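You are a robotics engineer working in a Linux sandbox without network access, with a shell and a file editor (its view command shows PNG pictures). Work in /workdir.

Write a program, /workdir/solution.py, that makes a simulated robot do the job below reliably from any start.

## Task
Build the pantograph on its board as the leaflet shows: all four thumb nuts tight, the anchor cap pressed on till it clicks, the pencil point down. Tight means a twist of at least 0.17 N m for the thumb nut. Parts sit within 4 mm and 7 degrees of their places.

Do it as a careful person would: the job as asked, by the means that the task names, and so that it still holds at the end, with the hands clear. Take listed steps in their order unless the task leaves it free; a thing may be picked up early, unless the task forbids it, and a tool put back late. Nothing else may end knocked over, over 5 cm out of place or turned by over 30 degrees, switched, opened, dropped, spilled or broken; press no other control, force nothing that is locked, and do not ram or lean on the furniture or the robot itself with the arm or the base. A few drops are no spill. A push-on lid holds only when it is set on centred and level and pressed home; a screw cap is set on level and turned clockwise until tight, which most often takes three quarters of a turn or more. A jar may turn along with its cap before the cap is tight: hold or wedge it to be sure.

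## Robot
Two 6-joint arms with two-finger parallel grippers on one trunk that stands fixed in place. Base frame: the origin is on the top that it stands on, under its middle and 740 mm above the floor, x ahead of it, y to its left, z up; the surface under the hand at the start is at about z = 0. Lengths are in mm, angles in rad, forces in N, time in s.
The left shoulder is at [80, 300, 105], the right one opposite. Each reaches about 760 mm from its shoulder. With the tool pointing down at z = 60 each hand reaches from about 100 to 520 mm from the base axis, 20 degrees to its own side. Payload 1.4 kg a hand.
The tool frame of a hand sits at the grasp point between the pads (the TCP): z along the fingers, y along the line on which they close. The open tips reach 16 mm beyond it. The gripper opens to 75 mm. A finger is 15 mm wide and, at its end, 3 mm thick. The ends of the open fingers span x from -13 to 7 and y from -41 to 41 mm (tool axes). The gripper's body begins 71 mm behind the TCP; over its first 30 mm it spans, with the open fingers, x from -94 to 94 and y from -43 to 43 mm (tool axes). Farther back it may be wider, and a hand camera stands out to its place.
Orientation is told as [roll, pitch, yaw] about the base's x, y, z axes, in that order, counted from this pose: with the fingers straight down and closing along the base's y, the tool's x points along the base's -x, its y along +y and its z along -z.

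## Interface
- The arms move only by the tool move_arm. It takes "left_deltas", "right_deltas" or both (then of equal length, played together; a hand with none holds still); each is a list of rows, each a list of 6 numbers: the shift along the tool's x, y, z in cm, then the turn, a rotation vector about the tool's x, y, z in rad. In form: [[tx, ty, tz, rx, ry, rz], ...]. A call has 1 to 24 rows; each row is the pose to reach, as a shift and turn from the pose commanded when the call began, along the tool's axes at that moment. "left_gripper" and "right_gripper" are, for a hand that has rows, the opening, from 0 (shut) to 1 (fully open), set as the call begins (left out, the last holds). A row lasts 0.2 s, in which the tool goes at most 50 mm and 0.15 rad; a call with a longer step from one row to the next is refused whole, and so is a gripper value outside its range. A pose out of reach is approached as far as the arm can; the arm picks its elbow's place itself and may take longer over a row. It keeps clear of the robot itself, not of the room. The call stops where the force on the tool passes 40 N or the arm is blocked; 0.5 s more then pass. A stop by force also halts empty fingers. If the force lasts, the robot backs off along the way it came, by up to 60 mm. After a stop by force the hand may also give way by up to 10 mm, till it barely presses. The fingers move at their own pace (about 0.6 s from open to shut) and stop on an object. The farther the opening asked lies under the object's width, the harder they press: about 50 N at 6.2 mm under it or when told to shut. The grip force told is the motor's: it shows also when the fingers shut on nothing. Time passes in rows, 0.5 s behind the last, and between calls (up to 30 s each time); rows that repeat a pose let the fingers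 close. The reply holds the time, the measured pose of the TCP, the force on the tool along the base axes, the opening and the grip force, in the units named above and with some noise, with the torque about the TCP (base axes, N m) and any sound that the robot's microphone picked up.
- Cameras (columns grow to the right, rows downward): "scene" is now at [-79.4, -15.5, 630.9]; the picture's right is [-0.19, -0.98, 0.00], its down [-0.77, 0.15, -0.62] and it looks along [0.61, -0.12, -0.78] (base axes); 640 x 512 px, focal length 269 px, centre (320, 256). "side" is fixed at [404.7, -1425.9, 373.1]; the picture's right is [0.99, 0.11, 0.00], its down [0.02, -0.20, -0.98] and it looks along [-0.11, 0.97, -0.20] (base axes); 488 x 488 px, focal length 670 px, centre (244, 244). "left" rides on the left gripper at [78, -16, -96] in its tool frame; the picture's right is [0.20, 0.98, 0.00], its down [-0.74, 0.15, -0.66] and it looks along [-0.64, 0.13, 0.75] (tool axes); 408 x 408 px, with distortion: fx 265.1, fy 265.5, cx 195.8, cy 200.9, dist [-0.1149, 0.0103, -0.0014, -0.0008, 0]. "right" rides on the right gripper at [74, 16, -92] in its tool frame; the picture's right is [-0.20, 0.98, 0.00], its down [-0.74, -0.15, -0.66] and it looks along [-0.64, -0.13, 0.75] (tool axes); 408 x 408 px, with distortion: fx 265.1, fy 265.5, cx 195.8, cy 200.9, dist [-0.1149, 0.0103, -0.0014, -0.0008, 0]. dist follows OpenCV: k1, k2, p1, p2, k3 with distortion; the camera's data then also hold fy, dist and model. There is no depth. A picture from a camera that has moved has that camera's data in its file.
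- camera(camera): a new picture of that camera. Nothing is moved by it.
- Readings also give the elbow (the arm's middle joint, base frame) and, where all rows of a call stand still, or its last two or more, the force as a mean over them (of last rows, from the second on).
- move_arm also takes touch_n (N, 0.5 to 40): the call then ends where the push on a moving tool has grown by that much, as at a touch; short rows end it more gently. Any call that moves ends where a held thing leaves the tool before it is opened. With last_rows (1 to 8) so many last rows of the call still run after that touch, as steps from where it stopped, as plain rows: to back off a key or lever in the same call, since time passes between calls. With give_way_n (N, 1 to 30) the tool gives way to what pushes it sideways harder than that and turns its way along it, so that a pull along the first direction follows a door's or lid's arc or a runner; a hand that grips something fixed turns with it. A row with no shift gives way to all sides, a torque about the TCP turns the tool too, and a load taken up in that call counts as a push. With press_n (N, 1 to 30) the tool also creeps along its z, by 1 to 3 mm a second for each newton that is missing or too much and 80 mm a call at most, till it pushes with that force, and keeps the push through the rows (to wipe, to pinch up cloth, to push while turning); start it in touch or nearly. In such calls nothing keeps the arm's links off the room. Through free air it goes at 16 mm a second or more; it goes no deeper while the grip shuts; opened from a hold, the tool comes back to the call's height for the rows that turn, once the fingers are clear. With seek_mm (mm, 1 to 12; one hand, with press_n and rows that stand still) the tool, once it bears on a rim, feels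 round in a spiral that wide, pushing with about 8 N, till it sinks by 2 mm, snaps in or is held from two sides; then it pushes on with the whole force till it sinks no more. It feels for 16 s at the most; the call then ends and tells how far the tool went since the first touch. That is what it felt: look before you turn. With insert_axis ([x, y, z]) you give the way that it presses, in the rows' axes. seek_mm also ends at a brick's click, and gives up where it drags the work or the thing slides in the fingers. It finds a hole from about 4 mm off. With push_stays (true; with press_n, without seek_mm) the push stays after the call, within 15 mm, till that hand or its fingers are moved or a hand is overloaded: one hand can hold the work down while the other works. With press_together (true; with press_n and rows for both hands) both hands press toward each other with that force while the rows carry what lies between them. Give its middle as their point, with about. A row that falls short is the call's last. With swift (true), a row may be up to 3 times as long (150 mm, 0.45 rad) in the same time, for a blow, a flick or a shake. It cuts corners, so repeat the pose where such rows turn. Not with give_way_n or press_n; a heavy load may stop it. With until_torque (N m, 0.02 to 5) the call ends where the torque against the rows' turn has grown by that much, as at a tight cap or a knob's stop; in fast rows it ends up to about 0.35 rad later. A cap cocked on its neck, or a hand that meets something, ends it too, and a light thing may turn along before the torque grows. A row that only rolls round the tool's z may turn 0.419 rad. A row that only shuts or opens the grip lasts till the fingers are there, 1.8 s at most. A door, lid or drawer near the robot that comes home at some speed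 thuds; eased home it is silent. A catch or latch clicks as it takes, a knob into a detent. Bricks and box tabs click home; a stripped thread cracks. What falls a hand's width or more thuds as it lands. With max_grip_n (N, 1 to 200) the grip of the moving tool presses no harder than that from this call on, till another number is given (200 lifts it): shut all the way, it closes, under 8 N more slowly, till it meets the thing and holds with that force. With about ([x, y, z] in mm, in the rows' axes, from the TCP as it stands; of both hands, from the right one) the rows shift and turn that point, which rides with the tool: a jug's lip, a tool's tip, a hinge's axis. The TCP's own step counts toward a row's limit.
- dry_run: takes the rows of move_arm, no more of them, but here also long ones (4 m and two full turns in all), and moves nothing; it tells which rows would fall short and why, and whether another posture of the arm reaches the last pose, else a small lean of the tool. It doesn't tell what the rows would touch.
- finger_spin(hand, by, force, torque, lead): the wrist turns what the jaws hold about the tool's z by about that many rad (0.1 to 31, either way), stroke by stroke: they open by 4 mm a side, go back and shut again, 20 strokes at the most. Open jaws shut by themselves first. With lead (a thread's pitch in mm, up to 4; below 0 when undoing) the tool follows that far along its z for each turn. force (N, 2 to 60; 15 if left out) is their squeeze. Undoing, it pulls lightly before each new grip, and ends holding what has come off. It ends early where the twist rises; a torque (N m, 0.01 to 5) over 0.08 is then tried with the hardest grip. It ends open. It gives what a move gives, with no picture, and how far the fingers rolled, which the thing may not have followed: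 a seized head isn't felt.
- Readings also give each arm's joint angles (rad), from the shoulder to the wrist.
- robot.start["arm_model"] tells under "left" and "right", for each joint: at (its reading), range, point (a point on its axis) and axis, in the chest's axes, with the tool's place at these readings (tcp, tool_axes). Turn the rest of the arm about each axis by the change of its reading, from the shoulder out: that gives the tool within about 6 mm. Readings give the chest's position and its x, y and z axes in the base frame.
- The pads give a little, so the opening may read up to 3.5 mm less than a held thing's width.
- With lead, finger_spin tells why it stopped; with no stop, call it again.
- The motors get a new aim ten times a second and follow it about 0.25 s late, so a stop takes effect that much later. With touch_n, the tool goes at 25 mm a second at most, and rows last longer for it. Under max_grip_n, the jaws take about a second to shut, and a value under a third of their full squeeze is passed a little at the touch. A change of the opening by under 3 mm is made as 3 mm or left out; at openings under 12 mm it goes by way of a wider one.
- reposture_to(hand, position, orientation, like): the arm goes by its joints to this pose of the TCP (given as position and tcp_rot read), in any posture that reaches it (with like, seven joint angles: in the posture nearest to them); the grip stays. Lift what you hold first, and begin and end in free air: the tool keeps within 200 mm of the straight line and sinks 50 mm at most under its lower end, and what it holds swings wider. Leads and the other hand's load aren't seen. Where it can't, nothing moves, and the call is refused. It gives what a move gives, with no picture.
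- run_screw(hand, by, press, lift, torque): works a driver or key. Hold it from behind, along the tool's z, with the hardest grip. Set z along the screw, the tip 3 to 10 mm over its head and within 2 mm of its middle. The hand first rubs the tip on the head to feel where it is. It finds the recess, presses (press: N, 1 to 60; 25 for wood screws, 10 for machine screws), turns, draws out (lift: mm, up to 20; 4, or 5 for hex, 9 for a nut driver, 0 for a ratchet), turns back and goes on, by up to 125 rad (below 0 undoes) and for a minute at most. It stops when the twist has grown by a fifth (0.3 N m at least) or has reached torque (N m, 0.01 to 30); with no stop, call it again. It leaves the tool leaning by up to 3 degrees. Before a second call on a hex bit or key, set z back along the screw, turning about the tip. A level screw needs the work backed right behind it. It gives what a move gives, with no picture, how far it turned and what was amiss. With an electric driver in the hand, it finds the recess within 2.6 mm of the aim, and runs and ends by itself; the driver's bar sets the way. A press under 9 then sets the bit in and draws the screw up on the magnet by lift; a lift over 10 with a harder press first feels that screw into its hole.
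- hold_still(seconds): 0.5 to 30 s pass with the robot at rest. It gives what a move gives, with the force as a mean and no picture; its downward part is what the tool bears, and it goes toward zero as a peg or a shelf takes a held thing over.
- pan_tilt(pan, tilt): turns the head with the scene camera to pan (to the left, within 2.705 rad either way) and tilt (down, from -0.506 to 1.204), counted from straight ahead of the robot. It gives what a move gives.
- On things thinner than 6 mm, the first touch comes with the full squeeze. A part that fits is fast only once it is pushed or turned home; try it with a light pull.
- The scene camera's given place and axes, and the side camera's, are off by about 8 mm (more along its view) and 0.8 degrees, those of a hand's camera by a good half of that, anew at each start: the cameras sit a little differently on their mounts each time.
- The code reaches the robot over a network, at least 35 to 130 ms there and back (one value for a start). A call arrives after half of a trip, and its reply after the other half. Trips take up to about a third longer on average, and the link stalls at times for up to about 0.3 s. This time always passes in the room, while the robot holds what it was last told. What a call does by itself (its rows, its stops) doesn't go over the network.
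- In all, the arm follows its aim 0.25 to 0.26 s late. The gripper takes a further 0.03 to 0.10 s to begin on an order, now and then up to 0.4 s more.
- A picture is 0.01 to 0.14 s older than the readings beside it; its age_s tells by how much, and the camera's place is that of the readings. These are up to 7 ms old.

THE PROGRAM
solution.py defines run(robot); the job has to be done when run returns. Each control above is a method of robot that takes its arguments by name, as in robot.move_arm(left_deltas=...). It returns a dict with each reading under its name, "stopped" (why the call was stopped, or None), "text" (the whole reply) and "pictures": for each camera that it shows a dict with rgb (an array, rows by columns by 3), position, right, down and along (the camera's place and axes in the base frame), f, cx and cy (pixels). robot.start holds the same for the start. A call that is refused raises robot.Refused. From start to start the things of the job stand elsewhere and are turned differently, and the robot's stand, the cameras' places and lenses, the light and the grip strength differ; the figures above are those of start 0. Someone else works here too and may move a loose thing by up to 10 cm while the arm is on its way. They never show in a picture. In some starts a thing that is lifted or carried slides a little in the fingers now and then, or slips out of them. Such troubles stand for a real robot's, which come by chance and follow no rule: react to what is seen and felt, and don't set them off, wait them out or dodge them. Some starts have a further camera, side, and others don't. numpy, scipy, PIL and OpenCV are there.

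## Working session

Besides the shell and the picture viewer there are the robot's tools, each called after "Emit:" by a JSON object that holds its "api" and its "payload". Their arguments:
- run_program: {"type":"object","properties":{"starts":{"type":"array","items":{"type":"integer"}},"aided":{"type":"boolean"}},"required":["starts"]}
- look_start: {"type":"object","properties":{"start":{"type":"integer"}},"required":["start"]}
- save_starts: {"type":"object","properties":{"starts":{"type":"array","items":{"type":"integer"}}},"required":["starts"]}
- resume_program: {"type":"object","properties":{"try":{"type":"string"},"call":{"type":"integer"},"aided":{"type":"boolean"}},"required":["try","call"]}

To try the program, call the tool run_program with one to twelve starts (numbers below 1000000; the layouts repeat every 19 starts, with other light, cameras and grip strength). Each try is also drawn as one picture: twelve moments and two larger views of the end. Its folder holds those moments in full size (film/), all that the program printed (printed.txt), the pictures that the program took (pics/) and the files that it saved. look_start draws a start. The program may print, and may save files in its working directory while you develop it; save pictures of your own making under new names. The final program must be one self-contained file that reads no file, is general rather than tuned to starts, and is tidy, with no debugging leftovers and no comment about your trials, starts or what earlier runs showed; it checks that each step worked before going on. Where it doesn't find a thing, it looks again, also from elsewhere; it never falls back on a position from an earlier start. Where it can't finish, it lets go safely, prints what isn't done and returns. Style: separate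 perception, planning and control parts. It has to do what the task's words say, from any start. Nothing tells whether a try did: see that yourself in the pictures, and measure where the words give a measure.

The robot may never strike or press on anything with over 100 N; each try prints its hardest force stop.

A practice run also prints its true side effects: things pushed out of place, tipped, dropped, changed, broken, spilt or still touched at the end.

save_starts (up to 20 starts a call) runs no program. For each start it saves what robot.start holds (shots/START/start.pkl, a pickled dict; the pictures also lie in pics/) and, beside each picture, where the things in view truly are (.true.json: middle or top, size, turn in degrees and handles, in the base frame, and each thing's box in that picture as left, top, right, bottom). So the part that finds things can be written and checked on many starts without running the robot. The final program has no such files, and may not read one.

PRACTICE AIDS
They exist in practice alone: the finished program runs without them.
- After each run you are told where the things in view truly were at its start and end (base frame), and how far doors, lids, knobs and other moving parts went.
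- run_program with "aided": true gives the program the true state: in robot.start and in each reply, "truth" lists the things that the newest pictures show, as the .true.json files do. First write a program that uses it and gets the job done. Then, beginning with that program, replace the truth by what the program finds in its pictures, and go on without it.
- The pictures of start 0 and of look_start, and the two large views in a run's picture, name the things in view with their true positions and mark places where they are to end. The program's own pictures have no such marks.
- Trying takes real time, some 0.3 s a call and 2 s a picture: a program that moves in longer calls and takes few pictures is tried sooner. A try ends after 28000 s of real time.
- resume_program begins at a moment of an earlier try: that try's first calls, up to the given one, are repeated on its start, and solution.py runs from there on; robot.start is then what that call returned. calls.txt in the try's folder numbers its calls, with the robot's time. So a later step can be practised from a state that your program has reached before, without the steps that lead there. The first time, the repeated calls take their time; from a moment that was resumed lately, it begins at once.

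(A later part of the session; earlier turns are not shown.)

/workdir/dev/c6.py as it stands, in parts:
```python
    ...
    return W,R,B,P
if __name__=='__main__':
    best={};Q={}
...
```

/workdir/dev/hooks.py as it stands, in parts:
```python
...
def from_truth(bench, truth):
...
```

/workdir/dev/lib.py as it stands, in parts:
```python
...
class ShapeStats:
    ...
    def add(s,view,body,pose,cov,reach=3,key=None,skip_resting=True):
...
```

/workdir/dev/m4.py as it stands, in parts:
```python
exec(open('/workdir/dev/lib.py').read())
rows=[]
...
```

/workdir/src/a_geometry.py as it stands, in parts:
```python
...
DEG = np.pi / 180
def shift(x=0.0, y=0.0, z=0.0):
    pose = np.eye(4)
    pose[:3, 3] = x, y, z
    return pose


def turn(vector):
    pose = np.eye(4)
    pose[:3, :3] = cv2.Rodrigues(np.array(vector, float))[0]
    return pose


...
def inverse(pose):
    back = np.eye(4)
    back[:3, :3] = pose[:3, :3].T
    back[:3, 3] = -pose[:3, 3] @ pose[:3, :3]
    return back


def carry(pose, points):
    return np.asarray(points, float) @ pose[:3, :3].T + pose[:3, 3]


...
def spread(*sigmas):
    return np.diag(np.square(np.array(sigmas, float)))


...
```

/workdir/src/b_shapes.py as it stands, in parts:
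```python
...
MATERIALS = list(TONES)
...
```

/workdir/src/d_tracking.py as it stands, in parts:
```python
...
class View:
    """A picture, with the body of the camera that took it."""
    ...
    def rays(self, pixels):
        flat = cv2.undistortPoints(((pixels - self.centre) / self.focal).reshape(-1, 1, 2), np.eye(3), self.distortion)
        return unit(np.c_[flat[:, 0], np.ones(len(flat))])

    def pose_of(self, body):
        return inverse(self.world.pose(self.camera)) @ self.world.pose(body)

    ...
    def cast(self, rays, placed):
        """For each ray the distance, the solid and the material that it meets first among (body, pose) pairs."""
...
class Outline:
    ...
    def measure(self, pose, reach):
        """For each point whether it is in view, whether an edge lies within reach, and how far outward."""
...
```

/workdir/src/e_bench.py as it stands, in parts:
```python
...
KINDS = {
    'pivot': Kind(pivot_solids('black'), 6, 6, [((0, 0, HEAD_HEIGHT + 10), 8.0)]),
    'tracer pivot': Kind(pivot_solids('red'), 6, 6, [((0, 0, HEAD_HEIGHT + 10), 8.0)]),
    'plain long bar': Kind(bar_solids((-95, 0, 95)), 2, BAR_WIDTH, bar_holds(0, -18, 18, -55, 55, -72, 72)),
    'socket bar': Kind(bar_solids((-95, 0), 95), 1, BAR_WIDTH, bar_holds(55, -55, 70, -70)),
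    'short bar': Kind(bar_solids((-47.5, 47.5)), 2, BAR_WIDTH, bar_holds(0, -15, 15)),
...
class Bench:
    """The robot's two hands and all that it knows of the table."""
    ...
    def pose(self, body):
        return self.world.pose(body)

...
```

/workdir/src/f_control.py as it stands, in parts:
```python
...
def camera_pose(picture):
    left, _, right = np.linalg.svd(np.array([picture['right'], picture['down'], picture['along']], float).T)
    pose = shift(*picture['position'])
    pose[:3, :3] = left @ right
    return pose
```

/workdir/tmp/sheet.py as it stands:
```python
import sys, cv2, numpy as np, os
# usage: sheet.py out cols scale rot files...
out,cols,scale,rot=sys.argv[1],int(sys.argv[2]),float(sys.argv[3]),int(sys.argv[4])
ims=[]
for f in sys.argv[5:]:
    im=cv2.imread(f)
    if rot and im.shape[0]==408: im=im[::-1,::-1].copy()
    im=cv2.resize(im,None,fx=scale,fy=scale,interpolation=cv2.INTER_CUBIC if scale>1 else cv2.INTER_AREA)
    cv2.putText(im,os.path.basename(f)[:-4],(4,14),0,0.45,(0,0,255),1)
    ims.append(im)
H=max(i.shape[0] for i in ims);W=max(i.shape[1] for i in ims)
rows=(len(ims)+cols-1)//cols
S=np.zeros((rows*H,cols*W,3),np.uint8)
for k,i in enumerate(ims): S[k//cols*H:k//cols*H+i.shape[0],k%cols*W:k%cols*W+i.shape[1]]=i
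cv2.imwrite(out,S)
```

View /workdir/tmp/s.png

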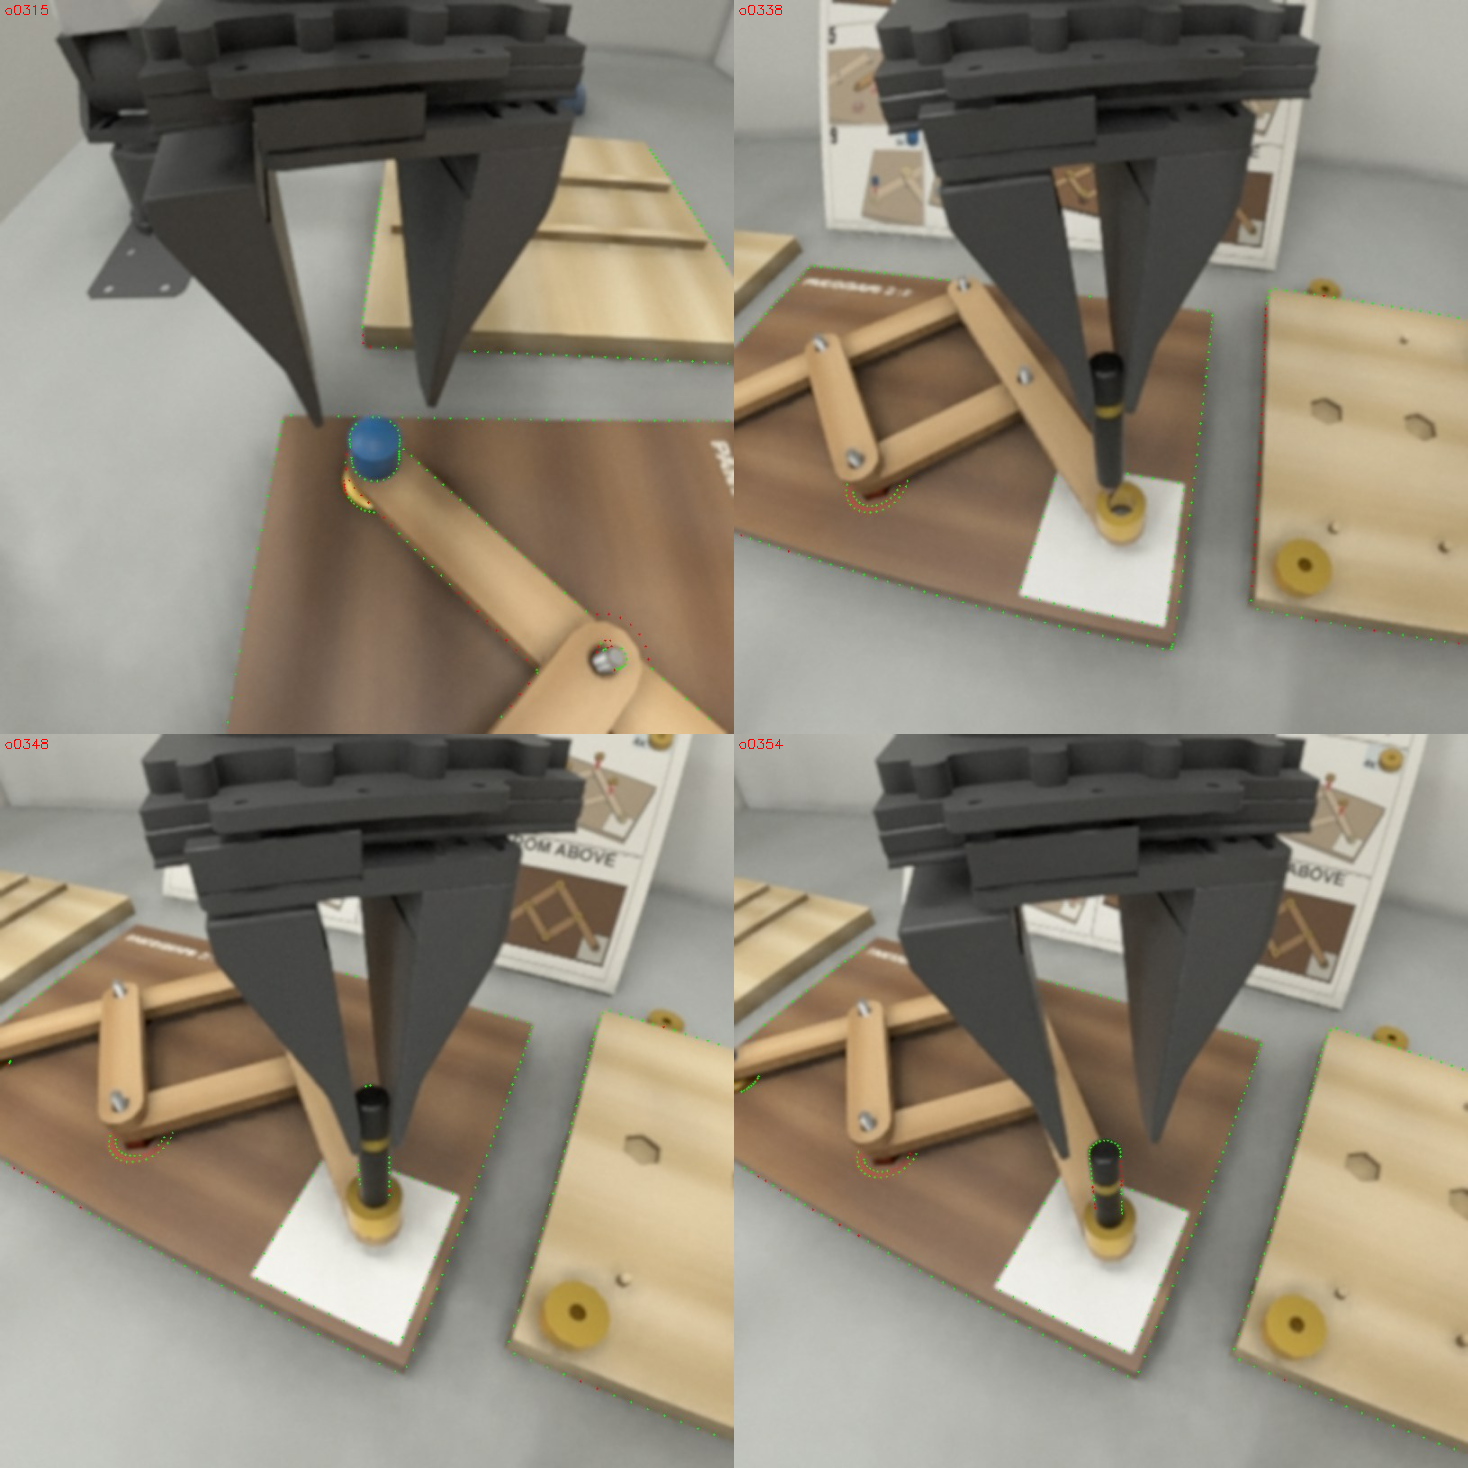

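```bash
cd /workdir; sed -n 1,46p exp/calib_data.py | grep -n -i "scene\|pan_tilt\|park" ; ls runs/011_start9/pics | grep scene; python tmp/sheet.py tmp/s.png 2 1.25 0 $(ls runs/011_start9/pics/*scene.png | tail -3) $(ls runs/011_start4/pics/*scene.png | tail -3 | head -1)
```

```text
24:    def park(h):
26:    for h in HANDS: park(h)
28:        robot.pan_tilt(pan=pan,tilt=tilt);o=robot.camera(camera='scene');LOG.append(('scene','scene',o['pictures']['scene'],strip(o)))
45:        park(h)
000_scene.json
000_scene.png
008_scene.json
008_scene.png
010_scene.json
010_scene.png
012_scene.json
012_scene.png
```

View /workdir/tmp/s.png

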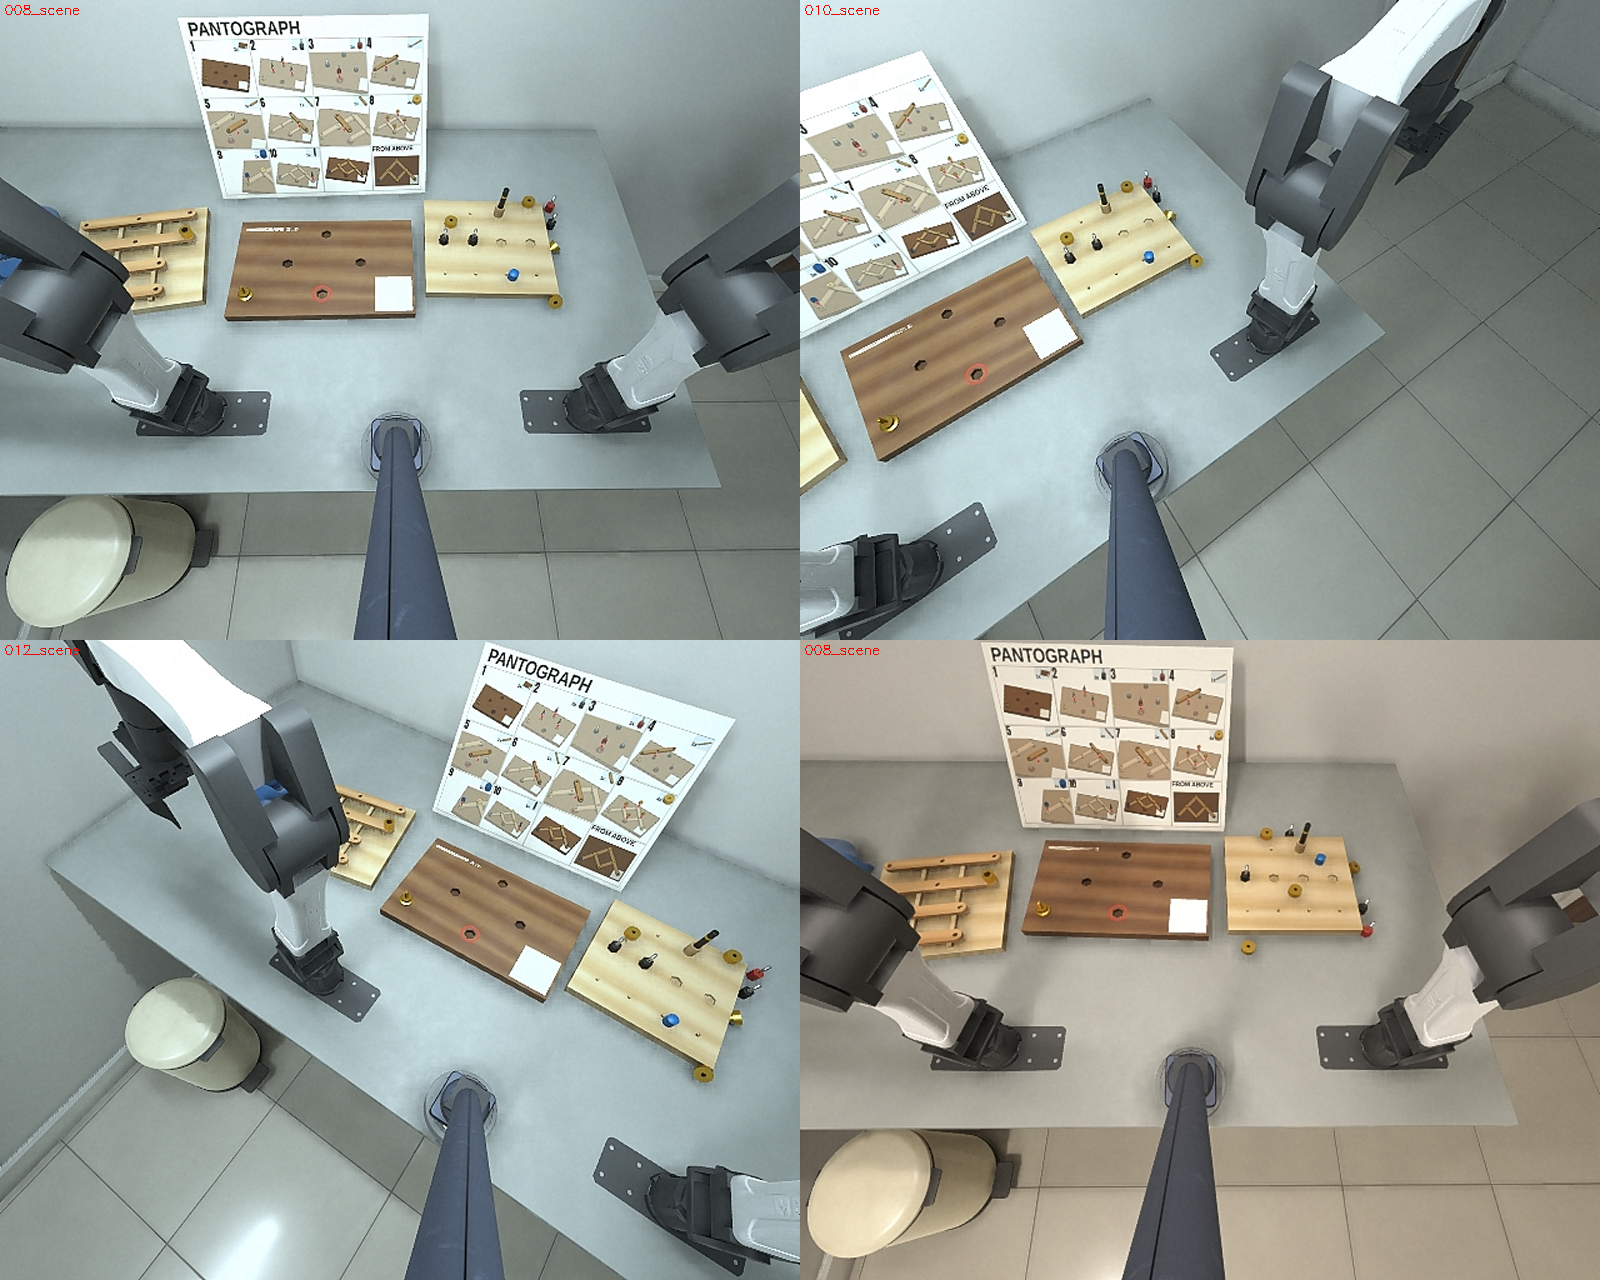

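```bash
cd /workdir
cat > dev/s1.py <<'EOF'
exec(open('/workdir/dev/lib.py').read())
class R: pass
def load(s):
    st=pickle.load(open(f'/workdir/shots/{s}/start.pkl','rb'));r=R();r.start=st
    tr={}
    for f in glob.glob(f'/workdir/shots/{s}/pics/*.true.json'):
        j=json.load(open(f));j=j if isinstance(j,list) else j.get('things',j)
        for t in j: tr[t['name'],tuple(t['centre'])]=t
    return r,list(tr.values())
if __name__=='__main__':
  for s in range(19):
    r,tr=load(s);b=Bench(r);from_truth(b,tr);W=b.world;p=r.start['pictures']['scene']
    cam=W.add('camera',[],None,camera_pose(p),spread(5,5,8,.008,.008,.008));v=View(W,cam,p)
    for k in range(2):
        for B in b.boards: f=b.measure(v,B)
    px=np.stack(np.meshgrid(np.arange(640.),np.arange(512.)),-1).reshape(-1,2);rays=v.rays(px)
    d,h,m=v.cast(rays,[(o,v.pose_of(o)) for o in W.bodies if o.known and o.solids and o.name not in('finger','palm')])
    P=carry(W.pose(cam),rays*d[:,None]).reshape(512,640,3);m=m.reshape(512,640)
    ref=np.median(v.tones[(P[...,0]>100)&(P[...,0]<160)&(abs(P[...,1])<140)],0)
    out=[]
    for n in('walnut','pine','beech','brass','black','red','blue','paper'):
        k=cv2.erode((m==MATERIALS.index(n)).astype(np.uint8),np.ones((3,3)))>0
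        out.append('%s %s'%(n[:3],' '.join('%d'%x for x in 100*np.median(v.tones[k]-ref,0))) if k.sum()>2 else '')
    L=[t for t in tr if 'leaf' in t['name'] or 'sheet' in t['name'] or 'instr' in t['name']]
    print(s,ref.round(2),' | '.join(out))
  print({t['name'] for t in tr})
EOF
python dev/s1.py 2>&1 | tail -22; rm -f log.txt
```

```text
0 [ 5.26 -0.02  0.05] wal -50 27 24 | pin -9 13 23 | bee -29 22 31 | bra -54 24 78 | bla -126 13 23 | red -85 69 22 | blu -54 -36 -32 | pap 32 1 -5
1 [ 5.21  0.03 -0.01] wal -53 28 24 | pin -9 13 21 | bee -27 22 30 | bra -64 24 77 | bla -127 10 12 | red -111 74 10 |  | pap 34 0 0
2 [ 5.1  -0.01 -0.01] wal -55 28 25 | pin -6 13 22 | bee -30 23 29 | bra -66 24 79 | bla -148 6 7 | red -114 90 11 |  | pap 40 1 0
Traceback (most recent call last):
  File "/workdir/dev/s1.py", line 12, in <module>
    r,tr=load(s);b=Bench(r);from_truth(b,tr);W=b.world;p=r.start['pictures']['scene']
                            ~~~~~~~~~~^^^^^^
  File "hooks", line 56, in from_truth
KeyError: 'bar board'
```

```bash
cd /workdir; cat > dev/s2.py <<'EOF'
__name__='x';exec(open('/workdir/dev/s1.py').read())
import collections
c=collections.Counter()
for s in range(19):
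    r,tr=load(s);c.update({t['name'] for t in tr})
    b=[t for t in tr if t['name']=='pantograph board'][0];B=shift(*b['centre'][:2],0)@turn(Z*b['yaw']*DEG)
    L=[t for t in tr if 'leaf' in t['name']];D=[t for t in tr if 'drape' in t['name']]
    sm=np.array([t['centre'][:2] for t in tr if t['name'] in KINDS and 'bar' not in t['name']]);d=np.linalg.norm(sm[:,None]-sm,axis=2)+np.eye(len(sm))*999
    print(s,len(sm),'%.0f'%d.min(),[(carry(inverse(B),t['centre']).round().tolist(),round(t['yaw']-b['yaw']),t.get('size'),t.get('foot_top_z')) for t in L],[t.get('foot_top_z') for t in D])
print(c)
EOF
python dev/s2.py
```

```text
0 10 50 [] []
1 10 50 [] []
2 10 33 [] []
3 10 42 [([11.0, 266.0, 133.0], 1, [420.0, 193.0, 265.0], [0.0, 265.0])] []
4 10 46 [] []
5 10 46 [] []
6 10 32 [] []
7 10 35 [] []
8 10 49 [] []
9 10 44 [] []
10 10 45 [] []
11 10 42 [] []
12 10 48 [] []
13 10 55 [] []
14 10 44 [] []
15 10 45 [] []
16 10 45 [] []
17 10 35 [] []
18 10 46 [] []
Counter({'plain long bar': 19, 'pantograph board': 19, 'tracer pivot': 19, 'pivot': 19, 'anchor cap': 19, 'socket bar': 19, 'thick pencil': 19, 'short bar': 19, 'thumb nut': 19, 'bar board': 11, 'pivot board': 7, 'leaflet': 1})
```

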